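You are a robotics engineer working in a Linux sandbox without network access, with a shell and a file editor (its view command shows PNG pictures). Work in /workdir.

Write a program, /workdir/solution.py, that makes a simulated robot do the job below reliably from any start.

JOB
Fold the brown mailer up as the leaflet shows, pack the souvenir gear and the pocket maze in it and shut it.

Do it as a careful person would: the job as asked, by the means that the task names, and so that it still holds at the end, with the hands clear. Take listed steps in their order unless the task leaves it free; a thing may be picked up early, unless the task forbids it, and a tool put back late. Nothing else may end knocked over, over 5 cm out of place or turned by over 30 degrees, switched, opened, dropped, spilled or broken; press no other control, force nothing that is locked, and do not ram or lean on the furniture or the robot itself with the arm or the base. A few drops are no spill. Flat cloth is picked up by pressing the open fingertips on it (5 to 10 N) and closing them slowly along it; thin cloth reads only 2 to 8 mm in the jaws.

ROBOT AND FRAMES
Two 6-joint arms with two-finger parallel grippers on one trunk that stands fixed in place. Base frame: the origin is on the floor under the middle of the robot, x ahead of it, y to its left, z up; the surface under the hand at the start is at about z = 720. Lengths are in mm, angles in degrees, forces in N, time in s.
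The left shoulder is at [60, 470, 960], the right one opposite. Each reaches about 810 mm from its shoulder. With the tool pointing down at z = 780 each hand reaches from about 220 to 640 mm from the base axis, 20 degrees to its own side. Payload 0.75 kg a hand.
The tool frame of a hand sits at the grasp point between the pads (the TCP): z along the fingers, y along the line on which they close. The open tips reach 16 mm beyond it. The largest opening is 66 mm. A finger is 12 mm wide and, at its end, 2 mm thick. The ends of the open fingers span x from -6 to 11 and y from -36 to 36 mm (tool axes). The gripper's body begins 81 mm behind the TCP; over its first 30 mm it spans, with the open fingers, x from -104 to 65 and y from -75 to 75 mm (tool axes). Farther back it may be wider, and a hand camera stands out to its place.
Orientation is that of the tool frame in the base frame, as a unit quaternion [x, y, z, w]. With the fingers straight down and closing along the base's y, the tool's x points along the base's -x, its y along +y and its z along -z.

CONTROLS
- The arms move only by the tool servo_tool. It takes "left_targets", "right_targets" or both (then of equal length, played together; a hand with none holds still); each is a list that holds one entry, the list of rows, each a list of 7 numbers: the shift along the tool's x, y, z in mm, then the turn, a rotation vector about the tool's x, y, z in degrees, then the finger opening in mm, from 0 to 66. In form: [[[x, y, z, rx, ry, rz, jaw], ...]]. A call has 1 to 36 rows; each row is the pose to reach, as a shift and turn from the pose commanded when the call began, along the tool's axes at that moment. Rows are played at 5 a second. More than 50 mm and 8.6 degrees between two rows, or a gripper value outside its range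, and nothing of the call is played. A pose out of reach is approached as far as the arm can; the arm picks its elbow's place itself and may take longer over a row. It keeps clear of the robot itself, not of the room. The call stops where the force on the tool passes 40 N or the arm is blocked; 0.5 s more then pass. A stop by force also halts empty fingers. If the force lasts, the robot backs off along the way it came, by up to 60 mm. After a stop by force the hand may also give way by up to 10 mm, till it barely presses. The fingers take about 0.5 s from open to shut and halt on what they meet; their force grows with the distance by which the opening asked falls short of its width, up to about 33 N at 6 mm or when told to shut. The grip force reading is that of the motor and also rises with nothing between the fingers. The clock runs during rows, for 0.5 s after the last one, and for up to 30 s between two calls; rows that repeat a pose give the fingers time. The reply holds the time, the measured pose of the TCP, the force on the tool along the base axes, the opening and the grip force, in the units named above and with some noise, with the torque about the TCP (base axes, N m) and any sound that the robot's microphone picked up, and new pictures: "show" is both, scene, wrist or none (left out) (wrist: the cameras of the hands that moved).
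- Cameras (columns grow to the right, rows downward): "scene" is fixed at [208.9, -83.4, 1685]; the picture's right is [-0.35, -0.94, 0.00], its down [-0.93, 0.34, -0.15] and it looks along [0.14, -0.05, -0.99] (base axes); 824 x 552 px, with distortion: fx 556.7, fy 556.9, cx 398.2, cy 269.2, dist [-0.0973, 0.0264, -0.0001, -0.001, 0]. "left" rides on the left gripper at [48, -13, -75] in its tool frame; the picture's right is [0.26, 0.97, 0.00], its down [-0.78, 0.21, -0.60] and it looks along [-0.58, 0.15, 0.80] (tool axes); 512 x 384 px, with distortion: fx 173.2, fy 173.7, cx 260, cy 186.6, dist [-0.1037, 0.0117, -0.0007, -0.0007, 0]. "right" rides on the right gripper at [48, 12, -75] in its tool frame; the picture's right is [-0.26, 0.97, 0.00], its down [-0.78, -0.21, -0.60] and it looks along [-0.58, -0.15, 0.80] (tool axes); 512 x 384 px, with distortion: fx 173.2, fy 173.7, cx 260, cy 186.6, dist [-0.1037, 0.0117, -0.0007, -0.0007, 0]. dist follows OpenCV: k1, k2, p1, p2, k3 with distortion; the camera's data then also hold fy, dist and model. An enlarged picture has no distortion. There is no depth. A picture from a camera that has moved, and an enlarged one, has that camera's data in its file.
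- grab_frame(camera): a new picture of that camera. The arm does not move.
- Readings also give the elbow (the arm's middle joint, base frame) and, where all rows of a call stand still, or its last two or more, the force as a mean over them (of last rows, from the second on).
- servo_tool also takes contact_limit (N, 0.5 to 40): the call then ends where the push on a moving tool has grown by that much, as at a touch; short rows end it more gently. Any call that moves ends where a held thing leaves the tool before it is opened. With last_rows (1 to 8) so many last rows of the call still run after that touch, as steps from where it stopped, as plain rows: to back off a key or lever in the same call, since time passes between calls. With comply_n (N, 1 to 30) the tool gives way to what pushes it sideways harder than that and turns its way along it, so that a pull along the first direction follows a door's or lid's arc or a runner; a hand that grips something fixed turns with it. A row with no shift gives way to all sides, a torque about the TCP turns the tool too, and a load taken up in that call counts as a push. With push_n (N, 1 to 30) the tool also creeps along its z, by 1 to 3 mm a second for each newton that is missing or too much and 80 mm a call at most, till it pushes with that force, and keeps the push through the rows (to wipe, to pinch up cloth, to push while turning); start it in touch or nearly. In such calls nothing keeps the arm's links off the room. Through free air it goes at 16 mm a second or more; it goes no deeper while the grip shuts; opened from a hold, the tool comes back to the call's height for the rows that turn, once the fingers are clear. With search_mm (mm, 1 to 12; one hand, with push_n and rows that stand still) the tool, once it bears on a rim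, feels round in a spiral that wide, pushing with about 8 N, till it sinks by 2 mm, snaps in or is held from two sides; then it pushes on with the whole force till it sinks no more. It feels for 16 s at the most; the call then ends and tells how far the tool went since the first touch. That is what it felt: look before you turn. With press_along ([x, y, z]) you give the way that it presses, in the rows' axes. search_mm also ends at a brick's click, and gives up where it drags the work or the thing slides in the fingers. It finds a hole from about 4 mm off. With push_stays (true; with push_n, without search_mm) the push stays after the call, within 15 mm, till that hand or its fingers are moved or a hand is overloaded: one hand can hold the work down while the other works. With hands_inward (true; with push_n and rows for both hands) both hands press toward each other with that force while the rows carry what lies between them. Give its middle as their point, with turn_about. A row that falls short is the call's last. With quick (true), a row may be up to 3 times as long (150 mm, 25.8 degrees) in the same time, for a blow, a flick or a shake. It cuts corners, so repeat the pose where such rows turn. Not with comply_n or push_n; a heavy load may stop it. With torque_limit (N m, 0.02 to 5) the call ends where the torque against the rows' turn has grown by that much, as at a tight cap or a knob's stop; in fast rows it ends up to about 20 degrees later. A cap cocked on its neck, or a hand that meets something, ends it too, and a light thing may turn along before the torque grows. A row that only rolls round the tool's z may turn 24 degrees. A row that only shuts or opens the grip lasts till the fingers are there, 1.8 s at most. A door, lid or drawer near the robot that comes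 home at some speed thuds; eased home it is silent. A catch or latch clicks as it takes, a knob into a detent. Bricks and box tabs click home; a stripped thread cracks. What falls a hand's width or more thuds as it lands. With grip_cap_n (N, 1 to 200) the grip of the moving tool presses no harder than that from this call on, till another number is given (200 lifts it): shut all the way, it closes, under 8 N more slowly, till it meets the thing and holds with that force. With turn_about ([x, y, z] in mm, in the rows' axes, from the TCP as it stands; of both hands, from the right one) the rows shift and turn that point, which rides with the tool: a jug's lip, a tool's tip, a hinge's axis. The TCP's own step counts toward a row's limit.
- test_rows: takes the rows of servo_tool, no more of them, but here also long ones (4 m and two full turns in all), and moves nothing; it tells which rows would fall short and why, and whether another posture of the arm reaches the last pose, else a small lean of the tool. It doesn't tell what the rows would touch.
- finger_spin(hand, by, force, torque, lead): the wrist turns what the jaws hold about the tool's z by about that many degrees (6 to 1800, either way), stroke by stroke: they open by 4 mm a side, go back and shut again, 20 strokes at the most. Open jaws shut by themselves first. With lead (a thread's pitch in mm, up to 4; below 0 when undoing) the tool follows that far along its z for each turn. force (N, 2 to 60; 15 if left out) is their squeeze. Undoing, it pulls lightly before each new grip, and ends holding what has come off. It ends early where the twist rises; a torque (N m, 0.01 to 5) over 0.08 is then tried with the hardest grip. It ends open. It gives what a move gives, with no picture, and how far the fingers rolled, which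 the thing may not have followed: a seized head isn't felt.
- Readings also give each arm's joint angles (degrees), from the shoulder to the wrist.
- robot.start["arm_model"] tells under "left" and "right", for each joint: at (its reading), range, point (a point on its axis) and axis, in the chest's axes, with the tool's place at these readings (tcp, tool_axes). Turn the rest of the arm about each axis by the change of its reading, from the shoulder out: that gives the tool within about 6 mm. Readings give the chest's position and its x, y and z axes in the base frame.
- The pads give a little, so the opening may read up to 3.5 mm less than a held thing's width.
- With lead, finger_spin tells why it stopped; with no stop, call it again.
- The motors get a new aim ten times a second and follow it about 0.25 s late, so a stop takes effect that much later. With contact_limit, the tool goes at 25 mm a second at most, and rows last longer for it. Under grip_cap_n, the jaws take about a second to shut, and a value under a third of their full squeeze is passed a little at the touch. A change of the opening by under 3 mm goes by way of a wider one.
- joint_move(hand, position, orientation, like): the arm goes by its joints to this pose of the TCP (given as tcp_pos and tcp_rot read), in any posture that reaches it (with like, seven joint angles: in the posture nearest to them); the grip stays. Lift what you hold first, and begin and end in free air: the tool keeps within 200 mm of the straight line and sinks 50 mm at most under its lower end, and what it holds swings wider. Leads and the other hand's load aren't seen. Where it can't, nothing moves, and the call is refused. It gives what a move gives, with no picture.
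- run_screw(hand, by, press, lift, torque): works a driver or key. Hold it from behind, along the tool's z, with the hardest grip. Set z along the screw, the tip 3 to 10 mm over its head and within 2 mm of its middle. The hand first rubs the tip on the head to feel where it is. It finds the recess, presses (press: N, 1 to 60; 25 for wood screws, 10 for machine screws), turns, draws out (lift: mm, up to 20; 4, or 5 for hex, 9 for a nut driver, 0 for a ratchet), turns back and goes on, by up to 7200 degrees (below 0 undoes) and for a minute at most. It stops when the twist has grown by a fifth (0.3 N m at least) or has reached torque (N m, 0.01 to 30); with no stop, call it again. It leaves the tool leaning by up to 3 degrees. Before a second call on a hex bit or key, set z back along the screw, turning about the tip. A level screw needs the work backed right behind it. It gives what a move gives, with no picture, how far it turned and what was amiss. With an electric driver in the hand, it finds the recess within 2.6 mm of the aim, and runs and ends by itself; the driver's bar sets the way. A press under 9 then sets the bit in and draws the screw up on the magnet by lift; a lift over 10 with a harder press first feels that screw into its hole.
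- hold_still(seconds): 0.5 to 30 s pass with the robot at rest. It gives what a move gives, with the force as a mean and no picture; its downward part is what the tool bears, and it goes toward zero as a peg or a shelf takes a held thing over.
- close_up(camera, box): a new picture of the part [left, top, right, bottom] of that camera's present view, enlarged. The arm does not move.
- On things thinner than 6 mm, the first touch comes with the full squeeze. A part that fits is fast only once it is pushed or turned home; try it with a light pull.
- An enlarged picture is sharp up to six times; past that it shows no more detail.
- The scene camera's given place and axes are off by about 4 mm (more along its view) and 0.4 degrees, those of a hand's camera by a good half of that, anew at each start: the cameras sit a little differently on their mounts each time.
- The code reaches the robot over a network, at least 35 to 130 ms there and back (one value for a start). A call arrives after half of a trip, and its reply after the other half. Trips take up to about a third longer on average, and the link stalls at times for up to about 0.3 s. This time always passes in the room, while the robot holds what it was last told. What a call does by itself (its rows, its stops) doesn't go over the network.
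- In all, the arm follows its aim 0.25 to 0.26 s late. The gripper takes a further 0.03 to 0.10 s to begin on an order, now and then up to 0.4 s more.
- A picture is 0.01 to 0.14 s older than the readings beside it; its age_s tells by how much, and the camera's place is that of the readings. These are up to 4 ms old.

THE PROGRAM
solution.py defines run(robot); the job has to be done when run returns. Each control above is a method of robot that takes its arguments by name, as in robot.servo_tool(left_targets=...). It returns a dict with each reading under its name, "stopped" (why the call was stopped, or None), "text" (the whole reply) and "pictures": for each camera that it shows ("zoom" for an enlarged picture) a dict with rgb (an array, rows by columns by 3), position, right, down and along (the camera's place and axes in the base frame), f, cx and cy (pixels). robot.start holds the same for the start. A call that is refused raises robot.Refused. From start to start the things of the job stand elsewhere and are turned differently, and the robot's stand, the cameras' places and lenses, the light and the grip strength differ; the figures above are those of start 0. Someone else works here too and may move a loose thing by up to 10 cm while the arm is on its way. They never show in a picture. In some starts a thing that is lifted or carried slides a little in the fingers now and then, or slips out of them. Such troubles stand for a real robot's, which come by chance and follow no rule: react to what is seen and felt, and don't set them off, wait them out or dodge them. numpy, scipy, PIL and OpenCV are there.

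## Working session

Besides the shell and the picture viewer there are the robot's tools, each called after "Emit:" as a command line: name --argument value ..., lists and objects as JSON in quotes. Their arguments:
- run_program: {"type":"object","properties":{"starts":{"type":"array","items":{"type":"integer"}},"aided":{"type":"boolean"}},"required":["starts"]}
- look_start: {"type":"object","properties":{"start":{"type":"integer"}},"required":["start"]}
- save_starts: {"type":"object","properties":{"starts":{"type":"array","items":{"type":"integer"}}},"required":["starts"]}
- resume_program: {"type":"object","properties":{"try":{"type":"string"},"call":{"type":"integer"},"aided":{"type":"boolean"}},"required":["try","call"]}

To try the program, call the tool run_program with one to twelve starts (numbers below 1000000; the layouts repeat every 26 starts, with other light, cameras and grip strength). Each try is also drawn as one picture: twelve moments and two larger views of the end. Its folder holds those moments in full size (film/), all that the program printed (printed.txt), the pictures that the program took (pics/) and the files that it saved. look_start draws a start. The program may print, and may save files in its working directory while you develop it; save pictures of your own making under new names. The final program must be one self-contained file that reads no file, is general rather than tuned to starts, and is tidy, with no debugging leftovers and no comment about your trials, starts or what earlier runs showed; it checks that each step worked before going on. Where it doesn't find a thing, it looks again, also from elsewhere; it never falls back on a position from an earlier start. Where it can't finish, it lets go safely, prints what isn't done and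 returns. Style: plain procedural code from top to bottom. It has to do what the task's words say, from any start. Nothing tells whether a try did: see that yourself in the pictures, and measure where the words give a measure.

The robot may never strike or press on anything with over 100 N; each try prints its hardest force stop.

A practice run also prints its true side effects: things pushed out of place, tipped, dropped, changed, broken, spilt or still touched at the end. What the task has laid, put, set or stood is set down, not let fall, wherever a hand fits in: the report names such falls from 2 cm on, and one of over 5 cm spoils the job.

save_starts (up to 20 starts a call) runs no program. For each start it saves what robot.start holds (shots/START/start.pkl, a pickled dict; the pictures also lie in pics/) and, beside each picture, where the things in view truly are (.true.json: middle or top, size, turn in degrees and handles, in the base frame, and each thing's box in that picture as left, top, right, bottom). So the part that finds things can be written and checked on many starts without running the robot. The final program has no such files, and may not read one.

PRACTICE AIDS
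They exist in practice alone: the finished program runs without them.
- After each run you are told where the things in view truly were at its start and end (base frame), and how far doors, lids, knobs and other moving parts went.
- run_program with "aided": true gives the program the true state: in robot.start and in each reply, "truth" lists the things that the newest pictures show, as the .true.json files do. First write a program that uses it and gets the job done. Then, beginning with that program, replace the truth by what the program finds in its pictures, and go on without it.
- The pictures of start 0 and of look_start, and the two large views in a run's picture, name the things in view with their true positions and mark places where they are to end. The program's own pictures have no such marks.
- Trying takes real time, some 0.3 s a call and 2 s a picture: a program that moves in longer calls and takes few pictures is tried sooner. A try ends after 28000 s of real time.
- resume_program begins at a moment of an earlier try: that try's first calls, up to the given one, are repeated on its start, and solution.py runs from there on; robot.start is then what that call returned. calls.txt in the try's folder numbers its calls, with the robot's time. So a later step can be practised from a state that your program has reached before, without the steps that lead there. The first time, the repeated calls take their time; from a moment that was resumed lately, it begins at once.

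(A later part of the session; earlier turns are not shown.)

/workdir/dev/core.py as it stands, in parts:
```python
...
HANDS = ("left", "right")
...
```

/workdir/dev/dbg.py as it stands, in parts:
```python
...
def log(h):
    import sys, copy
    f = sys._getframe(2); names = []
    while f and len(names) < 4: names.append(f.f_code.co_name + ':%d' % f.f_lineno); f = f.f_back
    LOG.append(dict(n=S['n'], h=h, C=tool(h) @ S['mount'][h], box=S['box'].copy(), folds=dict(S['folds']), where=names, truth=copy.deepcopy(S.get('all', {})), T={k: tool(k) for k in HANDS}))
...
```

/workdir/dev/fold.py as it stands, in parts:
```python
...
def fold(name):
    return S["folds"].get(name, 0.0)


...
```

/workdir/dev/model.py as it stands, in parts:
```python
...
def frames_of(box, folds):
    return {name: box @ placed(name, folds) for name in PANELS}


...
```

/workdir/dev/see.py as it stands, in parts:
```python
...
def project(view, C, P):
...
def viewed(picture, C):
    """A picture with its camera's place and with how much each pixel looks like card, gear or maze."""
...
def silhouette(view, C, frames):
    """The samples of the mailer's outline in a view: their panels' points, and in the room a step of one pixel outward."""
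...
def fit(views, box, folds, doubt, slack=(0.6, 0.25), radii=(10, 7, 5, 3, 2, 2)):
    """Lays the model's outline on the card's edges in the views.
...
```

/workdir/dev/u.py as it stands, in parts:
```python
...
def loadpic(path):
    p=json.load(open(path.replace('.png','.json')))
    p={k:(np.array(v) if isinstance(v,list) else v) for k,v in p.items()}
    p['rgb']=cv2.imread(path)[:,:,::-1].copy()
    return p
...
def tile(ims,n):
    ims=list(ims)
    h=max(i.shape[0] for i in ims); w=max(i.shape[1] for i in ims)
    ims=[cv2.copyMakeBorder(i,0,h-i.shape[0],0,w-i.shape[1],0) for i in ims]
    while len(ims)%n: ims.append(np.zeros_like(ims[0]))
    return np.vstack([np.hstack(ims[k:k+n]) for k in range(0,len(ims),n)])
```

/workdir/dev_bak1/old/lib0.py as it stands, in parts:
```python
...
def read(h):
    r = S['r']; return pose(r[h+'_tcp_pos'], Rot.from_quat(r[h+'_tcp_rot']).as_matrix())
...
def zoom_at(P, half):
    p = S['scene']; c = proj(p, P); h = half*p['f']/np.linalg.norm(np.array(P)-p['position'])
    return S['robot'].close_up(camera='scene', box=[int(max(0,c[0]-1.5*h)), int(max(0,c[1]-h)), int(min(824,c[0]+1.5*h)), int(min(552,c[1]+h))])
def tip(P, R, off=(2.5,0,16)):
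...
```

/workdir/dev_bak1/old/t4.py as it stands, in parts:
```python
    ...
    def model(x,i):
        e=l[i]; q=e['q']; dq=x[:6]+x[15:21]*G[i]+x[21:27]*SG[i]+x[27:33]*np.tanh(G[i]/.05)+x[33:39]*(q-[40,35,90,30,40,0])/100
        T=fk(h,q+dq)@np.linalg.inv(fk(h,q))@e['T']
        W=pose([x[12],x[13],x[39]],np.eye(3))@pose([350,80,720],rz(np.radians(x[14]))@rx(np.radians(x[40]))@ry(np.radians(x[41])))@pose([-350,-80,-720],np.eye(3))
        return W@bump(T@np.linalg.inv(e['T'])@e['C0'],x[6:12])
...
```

```bash
cd /workdir/dev; cat box.py main.py r2.py; cat pr.sh show.py u.py
```

```text
# ---------------------------------------------------------------- the side walls

def release():
    """Takes off the hand that holds the mailer still."""
    if S["holder"]:
        (h, what), S["holder"] = S["holder"], None
        if what == "front":
            bear(h, 0)
            grip(h, 30)
        unpress(h)


def pinch(h):
    """Has this hand hold the front wall upright and bear down on it."""
    def pinching(angle):
        return at(h, on("front", angle, [48, -90.4, CARD / 2]), rx(min(90 - angle, 12)) @ lean(20, 0, -90))

    for _ in range(3):
        if S["holder"] == (h, "front"):
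            return
        release()
        rest(OTHER[h])
        survey(h, {"front": 4, "back": 4})
        T = pinching(fold("front"))
        swing(h, lifted(T, 70), jaw=44)
        move(h, T, step=15)
        learn(h)
        grip(h, 0)
        st(h, "pinched")  #D
        S["holder"] = (h, "front")
        if 1.2 < width(h) < 8:
            bear(h, 12)
            move(h, pinching(90), step=3)
            S["folds"]["front"] = 90
            return
        release()
    raise Failed("the front wall could not be held")


def raise_side(h):
    """Forks under the side flap and swings the outer wall up against the ears."""
    def fork(angle, r):
        return at(h, [88.3 + r * cos(angle), 0, 4.0 + r * sin(angle)], lean(57), (2.5, -33, 16))

    pinch(OTHER[h])
    survey(h, {"back": 4, f"{h} inner": 3})
    swing(h, lifted(fork(0, 140), 60), jaw=66)
    move(h, lifted(fork(0, 140), 8), step=15)
    settle(h)
    move(h, [fork(0, 136), fork(0, 106)], step=6)
    play({h: [fork(a, 102) for a in np.arange(2, 46, 3)] + [fork(a, 100) for a in np.arange(48, 101, 4)]})
    st(h, "top"); err(h)  #D
    call("hold_still", seconds=3)
    play({h: [fork(a, 100) for a in np.arange(96, 50, -6)]})
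    move(h, lifted(S["aim"][h], 30, 40))
    survey(h, {"back": 4, f"{h} outer": 10}, [{f"{h} outer": 42}, {f"{h} outer": 0}])


def straddling(h, u, w, tilt=15.0, spin=180.0, fore=8.0, v=-23.0):
    """The pose of the open hand with the inner fingertip at this place and the other one outside it."""
    return at(h, [u, v, w], lean(tilt, fore, spin), (2.5, -33, 16))


def on_side(top, inner, reach):
    """The place on the inner wall's face, this far from its crease, with the outer wall upright."""
    return apply(placed("right inner", {"right outer": 90, "right top": top, "right inner": inner}), [154.1 + reach, 0, 0])[::2]


def lean_on(h, down, inward=0.0):
    S["load"][h] = (S["box"][:3, :3] @ [-SIDE[h] * inward, 0, -down], TIP)


def roll_side(h):
    """Rolls the flap over the ears, squeezes it low down so that the tabs slide to their slots, and rocks them in."""
    def clamp(tilt):
        return at(h, [86, -16, 11], lean(tilt, 8, 180))

    swing(h, lifted(straddling(h, 190, 42, spin=202, fore=0), 50), jaw=66)
    move(h, [straddling(h, u, w, spin=spin, fore=fore)
             for u, w, spin, fore in ((190, 42, 202, 0), (160, 55, 200, 2), (123, 74, 196, 5), (92, 79, 192, 8))], step=8)
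    for tops, down, inward in ((range(-10, 26, 5), 3, 6), (range(30, 61, 5), 6, 4), (range(65, 91, 5), 8, 2)):
        lean_on(h, down, inward)
        play({h: [straddling(h, *on_side(top, 32, 13), spin=190) for top in tops]})
    truth("swept", (h,)); err(h)  #D
    call("hold_still", seconds=2)
    lean_on(h, 4)
    play({h: [straddling(h, *on_side(90, 36 + 22 * f, 13 + 39 * f), 15 - 12 * f, 190 - 10 * f, 8, -23 + 7 * f) for f in np.linspace(0, 1, 14)]})
    lean_on(h, 0)
    move(h, clamp(0))
    grip(h, 0, 7)
    grip(h, 0, 16)
    truth("squeezed", (h,)); err(h)  #D
    lean_on(h, 6)
    move(h, [clamp(6), clamp(-7), clamp(6), clamp(-7)], rest=1)
    truth("rocked", (h,)); err(h)  #D
    lean_on(h, 0)
    move(h, clamp(-2))
    grip(h, 44)
    move(h, [lifted(clamp(10), 10), lifted(clamp(18), 85)])


def side_at(h, outer, top, inner):
    return {f"{h} outer": outer, f"{h} top": top, f"{h} inner": inner}


def close_side(h):
    pinch(OTHER[h])
    survey(h, {"back": 4})
    S["clicks"] = 0
    if fold(f"{h} top") < 70:
        if not S["locked"]:
            push_back(h, 92, 3)
        roll_side(h)
        survey(h, {"back": 4}, [side_at(h, 90, 85, 95), side_at(h, 51, 50, 50)])
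    if fold(f"{h} top") > 70:
        press(h, at(h, [84, -25, 63], lean(15, 8, 225)), 22)
        truth("pressed", (h,)); err(h)  #D
        unpress(h)
        if S["clicks"] >= 2:
            S["locked"].append(h)


# ---------------------------------------------------------------- packing

PACK_PLACE = pose([338, 40, TABLE], rz(-90))
BEDS = ((-32, 13, 5, 0), (27, -6, -3, 20))


def slide_box():
    """Moves the box by its front wall to where it is packed and shut."""
    pinch("right")
    rest("left")
    bear("right", 4)
    play({"right": [box @ inv(S["box"]) @ S["aim"]["right"] for box in glide(PACK_PLACE)[1:]]})
    S["box"] = PACK_PLACE
    release()
    survey("right", {"back": 4})


def packed(name):
    return (np.abs(apply(inv(S["box"]), [*S["items"][name], TABLE])[:2]) < [70, 42]).all()


def look_inside(h, name):
    """Notes the thing's place if the hand's camera shows it on the box's floor."""
    view = snapshot(h)
    floor = apply(S["box"], block((-78, 78), (-50, 50), (14, 14), step=2))
    hit = sample(view[name].astype(np.float32), project(view, view["C"], floor[None]))[0] > 0.5
    print("inside", name, hit.sum(), apply(inv(S["box"]), floor[hit].mean(0)) if hit.any() else "")  #D
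    if hit.sum() > 120:
        S["items"][name] = floor[hit].mean(0)[:2]
    return hit.sum() > 120


def pack(name):
    """Fetches a thing from the outer parking place, round the wing, and sets it down on the box's floor."""
    h, pitch = "right", 15
    carry(name, PARKING[1])
    if not pick(h, name, S["box"][:3, :3] @ lean(0, pitch, 180)):
        return
    taken = [apply(inv(S["box"]), [*S["items"][other], TABLE])[0] for other in ITEMS if packed(other)]
    u, v, out, yaw = BEDS[bool(taken and taken[0] < 0)]
    T = at(h, [u, v, CARD + 8 + 4 * sin(pitch)], rz(yaw) @ lean(out, pitch, 180))
    way = [at(h, [*place, 82], lean(0, pitch, 180)) for place in ((188, 140), (188, 30), (150, v))]
    if not move(h, [*way, lifted(T, 72)], step=25) and holds(h) and not move(h, lifted(T, 26), step=15):
        learn(h)
        move(h, T, step=5, contact_limit=14)
    st(h, "down"); err(h)  #D
    if holds(h):
        grip(h, width(h) + 8)
    move(h, lifted(S["aim"][h], max(0, TABLE + 135 - S["aim"][h][2, 3]), 20), step=15)
    grip(h, 66)
    inside = look_inside(h, name)
    survey(h, {"back": 3})
    if not inside and not look_inside(h, name):
        rest(h)
        find_item(name)


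# ---------------------------------------------------------------- the lid

def hold_wall(h):
    """Has this hand lean on the outer edge of its side wall with both open fingertips."""
    if S["holder"] != (h, "side"):
        release()
        survey(h, {"back": 3})
        press(h, at(h, [89.5, -5, 62], lean(40, 4, 90)), 22, 46)
        S["holder"] = (h, "side")
        err(h, "holding")  #D


def on_lid(part, angle):
    return placed(part, {**S["folds"], part: angle})


def fold_tuck():
    """Takes the tuck flap by its side and turns it over like a key."""
    def key(angle):
        F = on_lid("tuck", angle)
        return at(h, apply(F, [52, 241, CARD / 2]), F[:3, :3] @ rx(-90) @ lean(75, 0, 90))

    h = "right"
    hold_wall("left")
    survey(h, {"back": 3, "lid": 2})
    first = fold("tuck")
    swing(h, lifted(key(first), 0, 110), jaw=50)
    move(h, key(first), step=20)
    learn(h)
    grip(h, 0)
    play({h: [key(a) for a in np.r_[first:125:5, 125]]})
    st(h, "turned"); err(h)  #D
    call("hold_still", seconds=3)
    play({h: [key(a) for a in range(120, 69, -7)]})
    grip(h, 24)
    move(h, lifted(S["aim"][h], 0, 100))
    survey(h, {"back": 3, "lid": 2, "tuck": 12}, [{"tuck": 69}, {"tuck": 0}])


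def turn_wing(h):
    """Takes a wing from above and turns it as far as the tuck flap allows."""
    def key(angle):
        F = on_lid("right wing", angle)
        return at(h, apply(F, [112, 176, CARD / 2]), F[:3, :3] @ axes([-sin(30), -cos(30), 0], [0, 0, 1]))

    first = fold(f"{h} wing")
    swing(h, lifted(key(first), 0, 70), jaw=44)
    move(h, key(first), step=15)
    learn(h)
    grip(h, 0)
    play({h: [key(a) for a in np.r_[first:72:4, 72]]}, rest=5)
    st(h, "turned"); err(h)  #D
    play({h: [key(a) for a in range(66, 41, -6)]})
    grip(h, 20)
    move(h, lifted(S["aim"][h], 0, 70))
    S["folds"][f"{h} wing"] = 36


def squeeze_wing(h):
    """Leads a wing round with the front finger and squeezes it toward the lid, far enough for it to spring back to square."""
    def fork(angle, jaw):
        F = on_lid("lid", fold("lid"))
        place = apply(F, [77 + 37 * cos(angle), 170, CARD / 2 + 37 * sin(angle) + 6 * max(cos(angle), 0)])
        return at(h, place, F[:3, :3] @ rx(-90) @ lean(68, 0, -90), (2.5, jaw / 2, 16))

    swing(h, lifted(fork(5, 52), 0, 80), jaw=52)
    move(h, fork(5, 52), step=20)
    learn(h)
    play({h: [fork(a, 52) for a in range(12, 101, 4)]})
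    angles, jaws = (104, 108, 112, 118, 126, 134, 142, 149), (48, 44, 40, 37, 33.5, 30, 26.5, 23)
    play({h: [fork(a, jaw) for a, jaw in zip(angles, jaws)]}, {h: jaws}, rest=2)
    truth("squeezed", (h,)); err(h)  #D
    call("hold_still", seconds=5)
    play({h: [fork(a, jaw) for a, jaw in zip(angles[::-1], jaws[::-1])]}, {h: jaws[::-1]})
    move(h, [fork(80, 48), lifted(fork(80, 48), 0, 80)], step=10)


def fold_wing(h):
    name = f"{h} wing"
    hold_wall(OTHER[h])
    survey(h, {"back": 3, "lid": 2})
    if fold(name) < 30:
        turn_wing(h)
    squeeze_wing(h)
    survey(h, {"back": 3, "lid": 2}, [{name: 86}, {name: 36}, {name: 10}])


def on_shutting(part, slope, tuck, r):
    """The place on the outside of the lid or the tuck flap, this far from its crease, with the lid sloping up by this angle."""
    return apply(placed(part, {"back": 90, "lid": 90 - slope, "tuck": tuck}), [15, PANELS[part][2] + r, 0])


def astride(h, slope, r, tuck=None):
    """The pose with the rear fingertip on the lid, and the opening; with an angle for the tuck flap, the front one is on that."""
    rear = on_shutting("lid", slope, 0, r)
    span = np.array([0, -66.0, 0]) if tuck is None else on_shutting("tuck", slope, tuck, 35) - rear
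    jaw = np.linalg.norm(span)
    return at(h, rear, rx(np.degrees(np.arctan2(-span[2], -span[1]))) @ lean(8, 0, -90), (6, -jaw / 2, 16)), jaw


def lead_lid(h, stations):
    """Moves astride the lid through these stations. False if something holds the hand back."""
    poses, jaws = zip(*(astride(h, *station) for station in stations))
    stopped = play({h: poses}, {h: jaws}, rest=1)
    truth(f"lid {stations[-1]}", (h,)); err(h)  #D
    return not stopped and gap(tool(h), poses[-1])[0] < 12


def shut_lid():
    """Lowers the lid till the wings are in, bends the tuck flap in behind the front wall and presses the lid home."""
    h = "left"
    hold_wall("right")
    survey(h, {"back": 3, "lid": 3})
    first = max(180 - fold("back") - fold("lid"), 36)
    swing(h, lifted(astride(h, first + 12, 86)[0], 60), jaw=66)
    move(h, astride(h, first + 12, 86)[0], step=15)
    learn(h)
    slopes = np.linspace(first + 6, 36, 21)
    if all(lead_lid(h, [(a, 86) for a in part]) for part in np.split(slopes, 3)):
        lean_on(h, 3)
        bend = [(36, 82), (36, 78), (36, 74), (36, 68, 62), *((36, 65, tuck) for tuck in (70, 79, 88, 96, 104, 111, 118))]
        enter = [*((a, 65, 118) for a in range(34, 25, -2)), (24, 65, 116), (22, 65, 112), (21, 65, 104), (21, 65, 96)]
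        lower = [(20, 65, 86), (19, 65, 74), (18, 68), *((a, min(88 - a, 80)) for a in range(16, -3, -2))]
        if all(lead_lid(h, stations) for stations in (bend, enter, lower)):
            bear(h, 6)
            call("hold_still", seconds=5)
    unpress(h)
    survey(h, {"lid": 5}, [{"back": 90, "lid": 90, "tuck": 88}, {"back": 90, "lid": 54, "tuck": 56}, {"back": 90, "lid": 10}])


# ---------------------------------------------------------------- the job

def fold_walls():
    repeat(lay_out, lambda: near(FLAT_PLACE), "the blank could not be laid out")
    park([S["box"]])
    rest("right")
    mark("laid out")  #D
    repeat(pry_wing, lambda: fold("left wing") > 8, "the wing could not be lifted")
    repeat(lift_back, lambda: fold("back") > 30, "the back wall could not be lifted")
    repeat(centre, lambda: near(WORK_PLACE), "the mailer could not be moved")
    mark("centred")  #D
    for h in HANDS[::-1]:
        repeat(lambda: pry_side(h), lambda: fold(f"{h} inner") > 7, f"the {h} side could not be lifted")
    repeat(pry_front, lambda: fold("front") > 8, "the front wall could not be lifted")
    mark("pried")  #D
    repeat(raise_front, lambda: fold("front") > 72, "the front wall does not stand")
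    repeat(raise_back, lambda: fold("back") > 70, "the back wall does not stand")
    mark("walls")  #D
    for h in HANDS:
        fold_ears(h)
    mark("ears")  #D
    for h in HANDS:
        repeat(lambda: raise_side(h), lambda: fold(f"{h} outer") > 25, f"the {h} outer wall could not be raised")
    mark("raised")  #D
    for h in HANDS[::-1]:
        repeat(lambda: close_side(h), lambda: h in S["locked"], f"the {h} wall's tabs are not in their slots")
        mark("closed")  #D


def pack_things():
    repeat(slide_box, lambda: near(PACK_PLACE) and not S["holder"], "the box could not be moved")
    for name in sorted(ITEMS, key=lambda name: np.linalg.norm(S["items"][name] - PARKING[1])):
        repeat(lambda: pack(name), lambda: packed(name), f"the {name} is not in the box", 6)
    mark("packed")  #D


def shut():
    repeat(fold_tuck, lambda: fold("tuck") > 50, "the tuck flap is not folded")
    for h in HANDS[::-1]:
        repeat(lambda: fold_wing(h), lambda: fold(f"{h} wing") > 70, f"the {h} wing is not folded")
    mark("wings")  #D
    repeat(shut_lid, lambda: fold("lid") > 80, "the lid does not stay shut")


def clear_hands():
    """Sets down what is held, lets go and takes both hands away."""
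    for h in HANDS:
        try:
            if S["jaw"][h] == 0 and holds(h):
                move(h, lifted(S["aim"][h], TABLE + 20 - S["aim"][h][2, 3]), step=5, contact_limit=12)
            S["load"][h] = (np.zeros(3), TIP)
            grip(h, 66)
            up = lifted(S["aim"][h], 40, 30)
            if up[2, 3] < 920 and reachable(h, up):
                move(h, up, step=15)
            rest(h)
        except (Failed, S["robot"].Refused) as failure:
            print(f"The {h} hand is not back at rest:", failure)


def run(robot):
    begin(robot)
    steps = [("fold the mailer", fold_walls), ("pack the gear and the maze", pack_things), ("shut the mailer", shut)]
    try:
        get_bearings()
        for name in ITEMS:
            find_item(name)
        while steps:
            steps[0][1]()
            steps.pop(0)
        release()
        print("Done.")
    except (Failed, robot.Refused) as failure:
        print(f"Stopped: {failure}. Not done:", "; ".join(what for what, _ in steps))
    clear_hands()
    truth("end", ("scene",)); mark("end")  #D


def run(robot):
    restore(robot, '060', 640); S['mute'] = 'ear,outer,inner,front,top'
    try:
        shut_lid('left')
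        truth('free', ('scene', 'left'))
        unpress('right')
        rest('left'); rest('right')
        truth('end', ('scene',))
        call('hold_still', seconds=20)
        truth('end', ('scene',))
    except Failed as failure:
        print("Not done:", failure)
cat /workdir/runs/$1*/printed.txt | sed -E 's/ (lbe|lfe|liw|llw)=[-0-9.]+//g; s/TRUTH //; s/\.0,/,/g' | cut -c1-${2:-190}
import sys
from u import *
run=glob.glob('/workdir/runs/'+sys.argv[1]+'*')[0]
pat=sys.argv[2].split(','); n=int(sys.argv[3]); sc=float(sys.argv[4]); sl=eval('np.s_['+(sys.argv[5] if len(sys.argv)>5 else ':')+']'); crop=eval('np.s_['+(sys.argv[6] if len(sys.argv)>6 else ':,:')+']')
f=sorted(x for p in pat for x in glob.glob(f'{run}/pics/*{p}*.png') if '000_' not in x) if pat!=['film'] else sorted(glob.glob(run+'/film/*.png'))
f=np.array(f)[sl]
ims=[]
for x in f:
    im=cv2.imread(x)[crop]; im=cv2.resize(im,None,fx=sc,fy=sc,interpolation=cv2.INTER_AREA if sc<1 else cv2.INTER_CUBIC); cv2.putText(im,os.path.basename(x)[:-4],(3,14),0,.5,(0,0,255),1); ims.append(im)
cv2.imwrite('/workdir/pics/a.png',tile(ims,n)); print(len(ims))
import pickle,json,cv2,numpy as np,glob,os
def start(i): return pickle.load(open(f'/workdir/shots/{i}/start.pkl','rb'))
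def truth(i):
    d={}
    for c in ['scene','left','right']:
        d.update({x['name']:x for x in json.load(open(f'/workdir/shots/{i}/pics/000_{c}.true.json'))['things']})
    return d
def loadpic(path):
    p=json.load(open(path.replace('.png','.json')))
    p={k:(np.array(v) if isinstance(v,list) else v) for k,v in p.items()}
    p['rgb']=cv2.imread(path)[:,:,::-1].copy()
    return p
def proj(p,P):
    P=np.asarray(P,float); d=P-p['position']
    z=d@p['along']; x=d@p['right']/z; y=d@p['down']/z
    if 'dist' in p and p['dist'] is not None:
        k1,k2,p1,p2,k3=p['dist']; r=x*x+y*y; g=1+k1*r+k2*r*r+k3*r**3
        x,y=x*g+2*p1*x*y+p2*(r+2*x*x), y*g+p1*(r+2*y*y)+2*p2*x*y
    o=np.stack([p['cx']+p['f']*x,p['cy']+p.get('fy',p['f'])*y],-1)
    o[z<=0]=-1e4
    return o
def ray(p,uv):
    uv=np.asarray(uv,float).reshape(-1,1,2)
    K=np.array([[p['f'],0,p['cx']],[0,p.get('fy',p['f']),p['cy']],[0,0,1]])
    n=cv2.undistortPointsIter(uv,K,np.array(p.get('dist',np.zeros(5)),float),None,None,(3,50,1e-9)).reshape(-1,2)
    return n[:,:1]*p['right']+n[:,1:]*p['down']+p['along']
def onz(p,uv,z):
    r=ray(p,uv); return p['position']+r*((z-p['position'][2])/r[:,2:])
def top(p,z,x0,x1,y0,y1,s):
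    xs=np.arange(x1,x0,-s); ys=np.arange(y1,y0,-s)
    X,Y=np.meshgrid(xs,ys,indexing='ij')
    uv=proj(p,np.stack([X,Y,np.full_like(X,z)],-1)).astype(np.float32)
    return cv2.remap(p['rgb'],uv[...,0],uv[...,1],cv2.INTER_LINEAR)
def tile(ims,n):
    ims=list(ims)
    h=max(i.shape[0] for i in ims); w=max(i.shape[1] for i in ims)
    ims=[cv2.copyMakeBorder(i,0,h-i.shape[0],0,w-i.shape[1],0) for i in ims]
    while len(ims)%n: ims.append(np.zeros_like(ims[0]))
    return np.vstack([np.hstack(ims[k:k+n]) for k in range(0,len(ims),n)])
```

```bash
cd /workdir; ls runs/063_start3; stat -c '%y %n' runs/063_start*/printed.txt runs/063_start*/calls.txt; sh dev/pr.sh 063_start3 150 | tail -90
```

```text
calls.txt
film
film.png
log.pkl
pics
printed.txt
solution.py
state_107.pkl
state_162.pkl
state_221.pkl
state_262.pkl
state_306.pkl
state_353.pkl
state_389.pkl
state_430.pkl
state_489.pkl
state_553.pkl
state_585.pkl
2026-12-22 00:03:09.696774470 +0000 runs/063_start0/printed.txt
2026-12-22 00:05:22.064780018 +0000 runs/063_start11/printed.txt
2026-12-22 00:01:41.780770785 +0000 runs/063_start3/printed.txt
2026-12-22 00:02:30.364772821 +0000 runs/063_start7/printed.txt
1970-01-01 00:00:00.000000000 +0000 runs/063_start0/calls.txt
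1970-01-01 00:00:00.000000000 +0000 runs/063_start11/calls.txt
1970-01-01 00:00:00.000000000 +0000 runs/063_start3/calls.txt
1970-01-01 00:00:00.000000000 +0000 runs/063_start7/calls.txt
TEXT 417 ['heard: click, click']
rocked [361, 40, 722.0] -89.0 1 bw=84.3 fw=90.5 low=90.4 lwt=80.0 rbe=89.4 rfe=89.5 riw=95.5 row=89.5 rwt=83.7
 l tip [-86.1 -16.8   9.9] err [-0.1 -0.8 -1.1] rot [-0.1 -0.2  1.2] F [-6.6 -5.6  6.7] w 9.5 16.2
detour left [16, 21] 21
  fit left 0.75 0.63 [361.   42.2] -90.6 moved [-2.   1.2] b=80.0
survey [361, 40, 721.0] -89.0 0 bw=84.3 fw=90.1 low=89.6 lwt=80.2 rbe=89.4 rfe=89.5 riw=95.5 row=89.5 rwt=83.7
pressed [361, 40, 721.0] -89.0 0 fw=90.1 low=89.5 lwt=82.0 rbe=89.4 rfe=89.5 riw=95.5 row=89.5 rwt=83.7
 l tip [-83.3 -25.6  61.8] err [ 0.7 -0.6 -1.2] rot [-0.2 -0.2  0. ] F [ 1.7  0.5 20.3] w 0.0 18.6
 [361, 40, 721.0] -89.0 0 bw=84.3 fw=90.1 low=89.5 lwt=82.4 rbe=89.4 rfe=89.5 riw=95.5 row=89.5 rwt=83.7
MARK closed call 430 t 845.8
  fit right 0.83 [340.8  39.8] -88.6 moved [0.2 2.8] b=80.4
survey [340, 36, 721.0] -89.0 0 bw=84.3 fw=90.1 lwt=82.4 rbe=89.4 rfe=89.5 riw=95.5 row=89.5 rwt=83.7
detour right [2, 13] 13
pick souvenir gear right [ 2.6  0.1 -9.7] [ 490.2 -128.2] [ 487.8 -129. ] [486, -132, 728.0]
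gripped j52.8 g25.6 F[ 4.9 -6.7  2.6] [340, 36, 721.0] -89.0 0 bw=84.3 low=89.6 lwt=82.4 rbe=89.4 rfe=89.5 riw=95.5 row=89.5 rwt=83.7
stopped: 449 stopped in row 3 (right hand): the force on the tool changed by as much as was asked; the commanded pose now lies on the row's line, as f
down j52.8 g25.9 F[11.  -4.1 -0.1] [340, 36, 721.0] -89.0 0 bw=84.3 fw=90.1 low=89.6 lwt=82.4 rbe=89.4 rfe=89.5 riw=95.5 row=89.5 rwt=83.7
 r tip [-31.3  12.3  32.6] err [-0.7  0.4  1.5] rot [-0.   0.1 -0.1] F [11.  -4.1 -0.1] w 52.8 25.9
inside souvenir gear 461 [-31.2  12.   14. ]
detour right [12, 25] 25
  fit right 0.87 [341.1  40. ] -88.7 moved [-0.3  0.3] b=80.4
survey [340, 36, 721.0] -89.0 0 bw=84.3 fw=90.1 low=89.6 lwt=82.4 rbe=89.4 rfe=89.5 riw=95.5 row=89.5 rwt=83.7
detour right [2, 15, 25] 25
pick pocket maze right [ 2.   5.5 -8.1] [523.7 -77.9] [530.3 -77.9] [526, -84, 728.0]
gripped j54.2 g26.0 F[ 3.6 -6.4  3.7] [340, 36, 721.0] -89.0 0 bw=84.3 low=89.6 lwt=82.4 rbe=89.4 rfe=89.5 riw=95.5 row=89.5 rwt=83.7
carried pocket maze [ 491.  -131.5]
pick pocket maze right [ 2.6  0.1 -9.7] [ 491.  -131.5] [ 487.9 -134.5] [487, -137, 728.0]
gripped j54.8 g26.1 F[ 3.3 -3.2  2.9] [340, 36, 721.0] -89.0 0 bw=84.3 low=89.6 lwt=82.4 rbe=89.4 rfe=89.5 riw=95.5 row=89.5 rwt=83.7
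stopped: 482 stopped in row 6 (right hand): the force on the tool changed by as much as was asked; the commanded pose now lies on the row's line, as f
down j54.8 g26.4 F[-1.8  0.4 -0.6] [339, 37, 721.0] -90.0 0 bw=84.3 fw=90.1 low=89.6 lwt=82.4 rbe=89.4 rfe=89.5 riw=95.5 row=89.5 rwt=83.7
 r tip [26.7 -7.  20.6] err [-0.2 -0.1  0. ] rot [-0.1  0.1 -0.2] F [-1.8  0.4 -0.6] w 54.8 26.4
inside pocket maze 709 [27.1 -6.5 14. ]
  fit right 0.82 [338.2  40.6] -90.9 moved [-0.6 -2.9] b=79.9
survey [339, 37, 721.0] -91.0 0 bw=84.3 fw=89.2 low=89.5 lwt=82.4 rbe=89.4 rfe=89.4 riw=95.5 row=89.5 rwt=83.8
 None None None 
MARK packed call 489 t 953.2
  fit left 0.76 [339.1  39.8] -92.7 moved [0.8 0.9] b=79.9
survey [339, 37, 721.0] -91.0 0 low=89.5 lwt=82.4 rbe=89.4 rfe=89.4 riw=95.5 row=89.5 rwt=83.8
holding l tip [-88.6  -4.7  60.3] err [ 0.9  0.3 -1.7] rot [-0.4 -0.2  0.5] F [-3.7 -5.3 22.8] w 45.5 0.0
  fit right 0.77 [339.3  39.7] -90.8 moved [0.1 0.2] b=80.4 l=4.9
survey [339, 36, 721.0] -91.0 0 bw=84.3 fw=89.2 low=90.2 lwt=82.4 rfe=89.4 riw=95.5 row=89.5 rwt=83.8
turned j2.0 g25.7 F[ 2.9 -5.8  6.8] [341, 36, 721.0] -90.0 0 bw=84.3 fw=89.2 low=90.4 lwt=82.5 l=4.4 rbe=89.4 rlw=-3.2 rwt=83.8 tf=120.4
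 r tip [ 51.6  44.2 149.6] err [-0.4 -2.3  3.1] rot [-0.4  0.3  0.2] F [ 2.9 -5.8  6.8] w 2.0 25.7
  fit right 0.75 0.68 [340.6  37.5] -89.7 moved [2.2 1.4] b=81.2 l=2.9 t=76.7
survey [341, 36, 721.0] -90.0 0 bw=84.2 fw=89.2 low=90.4 lwt=82.5 rbe=89.4 row=89.5 rwt=83.8 tf=68.3
  fit right 0.86 [341.5  38. ] -89.8 moved [-0.5  0.9] b=82.4 l=1.3
survey [341, 36, 721.0] -90.0 0 bw=84.2 fw=89.2 low=90.4 lwt=82.5 row=89.5 rwt=83.8 tf=68.3
turned j1.7 g26.2 F[10.1 -5.   2.3] [341, 35, 721.0] -90.0 0 bw=84.2 fw=89.2 low=90.3 lwt=82.5 rbe=89.4 riw=95.5 rlw=70.6 row=89.5 rwt=83.8 tf=68.3
 r tip [ 88.4  35.5 128.3] err [0.6 1.4 0.8] rot [0.1 0.  0.2] F [10.1 -5.   2.3] w 1.7 26.2
squeezed [342, 35, 722.0] -90.0 1 low=90.4 lwt=82.5 rbe=89.4 riw=95.5 rlw=147.8 rwt=83.8 tf=68.3
 r tip [ 45.8  60.2 119.3] err [0.5 1.2 0.5] rot [-0.1 -0.  -0.3] F [ 7.5 -6.9  3.6] w 23.2 0.1
detour right [22, 25] 25
  fit right 0.78 0.75 0.68 [344.   36.5] -88.7 moved [1.5 2.5] b=81.2 l=2.1
survey [343, 35, 721.0] -89.0 0 bw=84.0 fw=89.1 low=89.7 lwt=82.5 rbe=89.4 riw=95.5 rlw=86.6 row=89.5 rwt=83.8 tf=68.2
  fit right 0.73 [344.5  36. ] -89.6 moved [0.5 0.5] b=83.5
survey [343, 35, 721.0] -89.0 0 bw=83.9 fw=89.1 low=89.5 lwt=82.5 rfe=89.4 riw=95.5 rlw=86.6 row=89.5 rwt=83.8 tf=68.2
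holding r tip [88.4 -4.3 61. ] err [-1.1  0.7 -1. ] rot [-0.5  0.1 -0.7] F [ 4.4 -0.8 22.7] w 45.6 0.1
  fit left 0.78 [344.4  38.9] -90.8 moved [-2.8 -0.1] b=82.5 l=-1.4
survey [343, 35, 721.0] -89.0 0 bw=83.9 fw=89.1 low=89.5 lwt=82.5 rbe=90.0 rfe=90.0 riw=95.5 rlw=86.6 row=90.4 rwt=83.8
turned j2.0 g26.3 F[-7.8 -6.   1.5] [343, 36, 721.0] -89.0 0 bw=83.9 fw=89.1 lwt=82.5 l=-2.5 rbe=90.0 rfe=90.0 riw=95.5 rlw=86.6 row=90.4 rwt=83.8 tf=
 l tip [-87.6  38.6 129.9] err [0.3 1.5 1.2] rot [0.2 0.1 0. ] F [-7.8 -6.   1.5] w 2.0 26.3
squeezed [345, 36, 722.0] -90.0 0 bw=83.3 lwt=82.5 l=-2.6 rbe=90.0 rfe=90.0 riw=95.5 rlw=86.6 row=90.4 rwt=83.8 tf=68.2
 l tip [-45.8  61.7 118.3] err [-0.5  0.1 -0.4] rot [0.2 0.1 0.3] F [-5.3 -5.9  3.5] w 23.4 0.2
detour left [22, 25] 25
  fit left 0.78 0.78 0.76 [345.7  41.4] -91.8 moved [-2.6  1.3] b=81.6 l=-2.0
survey [346, 36, 721.0] -91.0 0 bw=83.3 fw=89.0 low=89.5 lwt=82.5 rbe=89.7 rfe=89.7 riw=95.5 rlw=86.5 row=90.2 rwt=83.8 tf=68.2
 None None None 
MARK wings call 553 t 1118.8
  fit left 0.83 [346.4  40.9] -92.1 moved [0.5 0.7] b=81.7 l=-1.8
survey [346, 36, 721.0] -91.0 0 bw=83.3 fw=89.0 low=89.5 lwt=82.5 rbe=89.7 rfe=89.7 riw=95.5 rlw=86.5 row=90.2 rwt=83.8
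detour left [7, 19] 19
lid (np.float64(85.05025563483744), 86) [345, 37, 722.0] -90.0 0 bw=88.1 fw=89.0 lwt=82.5 l=7.5 rbe=89.8 rfe=89.8 riw=95.5 rlw=86.5 row=90.3 rwt=83.8 
 l tip [-12.1  15.8 145.7] err [-0.6  2.7 -0.8] rot [ 0.3 -0.3  0.3] F [ 9.2  9.8 -1.2] w 66.2 0.7
lid (np.float64(60.52512781741873), 86) [342, 39, 722.0] -88.0 0 bw=91.3 fw=89.0 lwt=82.6 l=20.9 rbe=89.6 rfe=89.6 riw=95.5 rlw=86.5 row=90.1 rwt=83.8
 l tip [-13.1 -16.4 140.1] err [-1.5  5.4  4. ] rot [ 0.8 -0.6  0.6] F [ 5.8  8.1 -0.2] w 66.2 0.6
lid (np.float64(36.0), 86) [341, 39, 721.0] -88.0 0 fw=89.0 lwt=82.6 l=49.0 rbe=89.5 rfe=89.5 riw=95.5 rlw=88.3 row=89.9 rwt=83.8 tf=68.2
 l tip [-10.6 -47.7 113.7] err [0.9 1.8 1.5] rot [ 0.4 -0.4  0.2] F [-1.6 -0.7  4.7] w 66.1 0.2
lid (36, 65, 118) [340, 39, 721.0] -87.0 0 fw=89.0 lwt=82.6 l=52.4 rbe=89.5 rfe=89.5 riw=95.5 rlw=88.2 row=89.7 rwt=83.8 tf=121.8
 l tip [ -9.7 -21.2  92.4] err [ 1.9 -3.4 -0.5] rot [-0.3  0.1 -0. ] F [ 7.   2.1 -0.1] w 39.0 1.1
lid (21, 65, 96) [340, 39, 721.0] -87.0 0 fw=89.0 lwt=82.6 l=62.1 rbe=89.5 rfe=89.5 riw=95.5 rlw=88.4 row=89.7 rwt=83.8 tf=108.7
 l tip [ -9.2 -29.   76.7] err [2.3 1.5 2.4] rot [ 0.6 -0.1 -0.5] F [ 1.1 -0.1 -0.1] w 49.8 2.8
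lid (-2, 80) [327, 44, 721.0] -81.0 0 fw=89.0 lwt=82.6 l=91.1 rbe=89.5 rfe=89.5 riw=95.5 rlw=89.0 row=89.6 rwt=83.8 tf=88.5
 l tip [-12.1 -57.9  59.3] err [-0.6  2.7  0.2] rot [ 0.4 -0.1  0.3] F [2.1 2.1 6.1] w 65.8 0.3
detour left [19, 25] 25
  fit left 0.84 0.82 0.62 [328.8  48.9] -81.1 moved [ -7.4 -17.9] l=87.1
survey [327, 44, 721.0] -81.0 0 bw=91.3 fw=89.0 lwt=82.6 l=91.3 rbe=89.5 rfe=89.4 riw=95.5 rlw=89.0 row=89.6 rwt=83.8 tf=88.3
Done.
end [327, 44, 721.0] -81.0 0 bw=91.3 fw=89.0 low=89.6 lwt=82.6 l=91.3 row=89.6 rwt=83.8 tf=88.3
 None None None 
MARK end call 585 t 1175.8
```

```bash
cd /workdir/dev; cat > lg.py <<'EOF'
import sys, pickle, glob
sys.path.insert(0,'/workdir')
import numpy as np
np.set_printoptions(precision=1, suppress=True, linewidth=200)
run=glob.glob('/workdir/runs/'+sys.argv[1])[0]
L=pickle.load(open(run+'/log.pkl','rb'))
for e in L[int(sys.argv[2]):]: print(e['n'], e['h'], e['where'][:3])
EOF
python3 lg.py 063_start0 -22; ls /workdir/runs/063_start0/pics | grep png | tail -32 | tr '\n' ' '; sh pr.sh 063_start0 170 | tail -32
```

```text
415 left ['observe:716', 'survey:805', 'close_side:1325']
432 right ['observe:716', 'survey:805', 'slide_box:1348']
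434 right ['pick:965', 'pack:1370', '<lambda>:1553']
446 right ['look_inside:1357', 'pack:1384', '<lambda>:1553']
448 right ['observe:716', 'survey:805', 'pack:1385']
450 right ['pick:965', 'carry:997', 'pack:1369']
460 right ['carry:1006', 'pack:1369', '<lambda>:1553']
462 right ['pick:965', 'pack:1370', '<lambda>:1553']
477 right ['look_inside:1357', 'pack:1384', '<lambda>:1553']
479 right ['observe:716', 'survey:805', 'pack:1385']
481 left ['observe:716', 'survey:805', 'hold_wall:1397']
487 right ['observe:716', 'survey:805', 'fold_tuck:1415']
497 right ['observe:716', 'survey:805', 'fold_tuck:1427']
499 right ['observe:716', 'survey:805', 'fold_wing:1471']
516 right ['observe:716', 'survey:805', 'fold_wing:1475']
520 right ['observe:716', 'survey:805', 'hold_wall:1397']
526 left ['observe:716', 'survey:805', 'fold_wing:1471']
543 left ['observe:716', 'survey:805', 'fold_wing:1475']
545 left ['observe:716', 'survey:805', 'fold_wing:1471']
555 left ['observe:716', 'survey:805', 'fold_wing:1475']
557 left ['observe:716', 'survey:805', 'fold_wing:1471']
567 left ['observe:716', 'survey:805', 'fold_wing:1475']
444_left.png 450_left.png 456_left.png 458_left.png 464_left.png 469_left.png 481_right.png 483_right.png 496_right.png 498_right.png 500_right.png 510_right.png 513_right.png 528_right.png 530_right.png 532_left.png 539_right.png 549_right.png 551_right.png 564_right.png 569_right.png 573_right.png 580_left.png 592_left.png 597_left.png 599_left.png 605_left.png 610_left.png 612_left.png 617_left.png 622_left.png 631_scene.png   fit right 0.72 0.66 0.63 [342.4  33.9] -88.4 moved [2.8 1.2] b=81.4 l=1.1
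survey [347, 34, 721.0] -90.0 0 bw=83.8 fw=89.5 low=89.9 lwt=82.3 rbe=89.4 riw=95.9 rlw=87.5 row=89.5 rwt=83.3 tf=69.9
  fit right 0.80 [342.6  35.1] -88.4 moved [-1.2  0.2] b=81.1
survey [347, 34, 721.0] -90.0 0 bw=83.8 fw=89.5 low=89.5 lwt=82.4 rfe=89.4 riw=95.9 rlw=87.5 row=89.5 rwt=83.3 tf=69.9
holding r tip [87.6 -4.4 62.1] err [-1.9  0.6  0.1] rot [-0.5  0.1 -0.6] F [ 6.6 -5.2 23. ] w 46.0 0.1
  fit left 0.83 [343.   38.8] -90.4 moved [-3.7  0.5] b=81.4 l=0.8
survey [347, 34, 721.0] -90.0 0 bw=83.8 fw=89.5 low=89.5 lwt=82.4 rbe=90.0 rfe=90.0 riw=95.9 rlw=87.5 row=90.4 rwt=83.3 tf=69.9
turned j1.8 g32.9 F[-7.  -6.3  2.9] [348, 35, 721.0] -90.0 0 bw=83.8 fw=89.5 lwt=82.4 rbe=90.0 rfe=90.0 riw=95.9 rlw=87.5 row=90.4 rwt=83.4 tf=69.9
 l tip [-86.7  36.6 128.6] err [ 1.1 -0.5  0.5] rot [ 0.2  0.1 -0.3] F [-7.  -6.3  2.9] w 1.8 32.9
squeezed [349, 35, 722.0] -91.0 0 lwt=82.4 l=-2.4 rbe=90.0 rfe=89.9 riw=95.9 rlw=87.5 row=90.4 rwt=83.4 tf=69.9
 l tip [-45.2  62.5 117. ] err [ 0.1  0.7 -1.6] rot [0.1 0.3 0.1] F [-4.3 -5.   3.5] w 22.7 1.5
detour left [22, 25] 25
  fit left 0.79 0.83 0.77 [345.9  40.4] -91.5 moved [-1.6  2.9] b=80.3 l=2.0
survey [349, 35, 721.0] -91.0 0 bw=83.3 fw=89.4 low=89.5 lwt=82.4 rbe=89.8 rfe=89.8 riw=95.9 rlw=87.4 row=90.3 rwt=83.4 tf=69.8
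  fit left 0.87 [346.   40.4] -91.3 moved [-0.   0.1] b=81.3 l=0.4
survey [349, 35, 721.0] -91.0 0 bw=83.3 fw=89.4 low=89.5 lwt=82.4 rbe=89.8 rfe=89.8 riw=95.9 rlw=87.4 row=90.3 rwt=83.4
squeezed [350, 36, 722.0] -91.0 0 lwt=82.4 l=-2.1 rbe=90.0 rfe=90.0 riw=95.9 rlw=87.4 row=90.4 rwt=83.4 tf=69.8
 l tip [-45.6  62.4 118.4] err [-0.4  0.  -0.2] rot [-0.   0.4 -0. ] F [-4.2 -6.5  4.1] w 23.0 0.2
detour left [22, 25] 25
  fit left 0.82 0.86 0.79 [347.2  40.7] -92.0 moved [-0.3  1.2] b=80.8 l=0.7
survey [350, 36, 721.0] -92.0 0 bw=83.3 fw=89.4 low=89.5 lwt=82.4 rbe=89.7 rfe=89.7 riw=95.9 rlw=87.4 row=90.2 rwt=83.3 tf=69.8
  fit left 0.87 [346.9  40.6] -92.2 moved [ 0.1 -0.3] b=80.9 l=0.7
survey [350, 36, 721.0] -92.0 0 bw=83.3 fw=89.4 low=89.5 lwt=82.4 rbe=89.7 rfe=89.7 riw=95.9 rlw=87.4 row=90.2 rwt=83.3
squeezed [351, 36, 722.0] -92.0 0 bw=83.3 lwt=82.4 l=-2.1 rbe=90.0 rfe=90.0 riw=95.9 rlw=87.4 row=90.4 rwt=83.3 tf=69.8
 l tip [-45.6  63.6 117.6] err [-0.3  0.7 -0.9] rot [-0.3  0.2  0. ] F [-4.6 -6.   3. ] w 22.6 0.3
detour left [21, 25] 25
  fit left 0.83 0.86 0.81 [348.   41.1] -92.9 moved [-0.5  1.1] b=80.6 l=1.0
survey [352, 36, 721.0] -92.0 0 bw=83.3 fw=89.3 low=89.5 lwt=82.4 rbe=89.7 rfe=89.7 riw=95.9 rlw=87.4 row=90.2 rwt=83.3 tf=69.7
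Stopped: the left wing is not folded. Not done: shut the mailer
end [348, 36, 721.0] -94.0 0 low=89.5 lwt=82.4 rlw=87.3 rwt=83.4 tf=69.7
 None None None 
MARK end call 575 t 1211.1
```

```bash
cd /workdir/dev; cat > ov.py <<'EOF'
"""offline helpers: import the solution of the present build, load logged snapshots"""
import sys, pickle, glob, json, os, types
import numpy as np, cv2
src=''.join(open('/workdir/dev/'+f).read() for f in 'core.py model.py see.py cal.py act.py fold.py box.py main.py'.split())
src='\n'.join(l for l in src.split('\n') if not l.rstrip().endswith('#D') or 'view["rgb"]' in l)
exec(src)
from u import loadpic, tile
np.set_printoptions(precision=2, suppress=True, linewidth=200)
def entries(run):
    d=glob.glob('/workdir/runs/'+run)[0]
    L=pickle.load(open(d+'/log.pkl','rb'))
    for e in L: e['dir']=d
    # match pictures by camera position
    for h in HANDS:
        files=sorted(glob.glob(f'{d}/pics/*_{h}.json'))
        P=np.array([json.load(open(f))['position'] for f in files]); k=0
        for e in L:
            if e['h']!=h: continue
            e['files']=files; e['P']=P
    return L
def callmap(d):
    return open(d+'/calls.txt').read().split('\n')
EOF
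head -c 600 /workdir/runs/063_start0/calls.txt; echo; sed -n '540,546p' /workdir/runs/063_start0/calls.txt | cut -c1-200; cat /workdir/runs/063_start0/pics/597_left.json | head -c 900
```

```text
1 2.6 s joint_move
2 3.9 s joint_move
3 4.0 s grab_frame
4 10.1 s servo_tool
5 10.2 s grab_frame
6 14.0 s servo_tool
7 14.1 s grab_frame
8 17.1 s servo_tool
9 17.2 s grab_frame
10 24.3 s servo_tool
11 24.4 s grab_frame
12 29.7 s servo_tool
13 29.8 s grab_frame
14 33.1 s servo_tool
15 33.2 s grab_frame
16 36.9 s servo_tool
17 39.5 s servo_tool
18 39.6 s grab_frame
19 44.2 s servo_tool
20 44.3 s grab_frame
21 47.8 s servo_tool
22 47.9 s grab_frame
23 53.1 s servo_tool
24 53.2 s grab_frame
25 57.2 s servo_tool
26 57.3 s grab_frame
27 60.7 s servo_tool
28 60.8 s grab_frame
29 64.1 s servo_tool
30 
540 1127.0 s servo_tool
541 1129.8 s servo_tool
542 1133.5 s servo_tool
543 1133.6 s grab_frame
544 1135.1 s servo_tool
545 1135.2 s grab_frame
546 1138.5 s servo_tool
{"position": [313.2, 261.2, 938.4], "right": [0.9795, 0.1982, -0.0362], "down": [0.1379, -0.5287, 0.8375], "along": [0.1468, -0.8254, -0.5452], "f": 173.2, "cx": 260.0, "cy": 186.6, "fy": 173.7, "dist": [-0.1037, 0.0117, -0.0007, -0.0007, 0], "model": "radial", "age_s": 0.098}
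```

```bash
cd /workdir/dev; cat > ov.py <<'EOF'
"""offline helpers: import the solution of the present build, load logged snapshots"""
import sys, pickle, glob, json, os, types
import numpy as np, cv2
src=''.join(open('/workdir/dev/'+f).read() for f in 'core.py model.py see.py cal.py act.py fold.py box.py main.py'.split())
src='\n'.join(l for l in src.split('\n') if not l.rstrip().endswith('#D') or 'view["rgb"]' in l)
exec(src)
from u import loadpic, tile
np.set_printoptions(precision=2, suppress=True, linewidth=200)
def entries(run):
    d=glob.glob('/workdir/runs/'+run)[0]
    L=pickle.load(open(d+'/log.pkl','rb'))
    grabs=[int(l.split()[0]) for l in open(d+'/calls.txt') if 'grab_frame' in l or 'close_up' in l]
    files=sorted((f for f in glob.glob(f'{d}/pics/*.png') if not os.path.basename(f).startswith('000')), key=lambda f:int(os.path.basename(f).split('_')[0]))
    for e in L:
        e['file']=files[grabs.index(e['n'])]; assert e['h'] in os.path.basename(e['file']), e['file']
        e['by']=[w.split(':')[0] for w in e['where']]; e['run']=os.path.basename(d)
    return L
def view_of(e): return viewed(loadpic(e['file']), e['C'])
def draw(view, box, folds, C=None, scale=2, colour=(255,255,0), im=None):
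    C=view['C'] if C is None else C
    if im is None: im=cv2.resize(view['rgb'][:,:,::-1],None,fx=scale,fy=scale,interpolation=cv2.INTER_CUBIC)
    _,P,_=silhouette(view,C,frames_of(box,folds))
    for p in project(view,C,P): cv2.circle(im,(int((p[0]+.5)*scale),int((p[1]+.5)*scale)),1,colour,-1)
    return im
def save(ims,n): cv2.imwrite('/workdir/pics/a.png',tile(ims,n))
EOF
cat > t13.py <<'EOF'
from ov import *
ims=[]
for run in ('063_start0','063_start3'):
    L=entries(run)
    k=[i for i,e in enumerate(L) if 'fold_wing' in e['by']]
    for i in (k[1],k[3]):
        e=L[i]; v=view_of(e); f={**e['folds'], e['h']+' wing':86}
        b,f,(C,),s,_=fit([v],e['box'],f,{'place':8,'turn':3,'back':3,'lid':2})
        ims.append(draw(v,b,f,C,scale=2.5)[100:700,300:1000])
save(ims,2)
EOF
python3 t13.py
```

```text
(no output)
```

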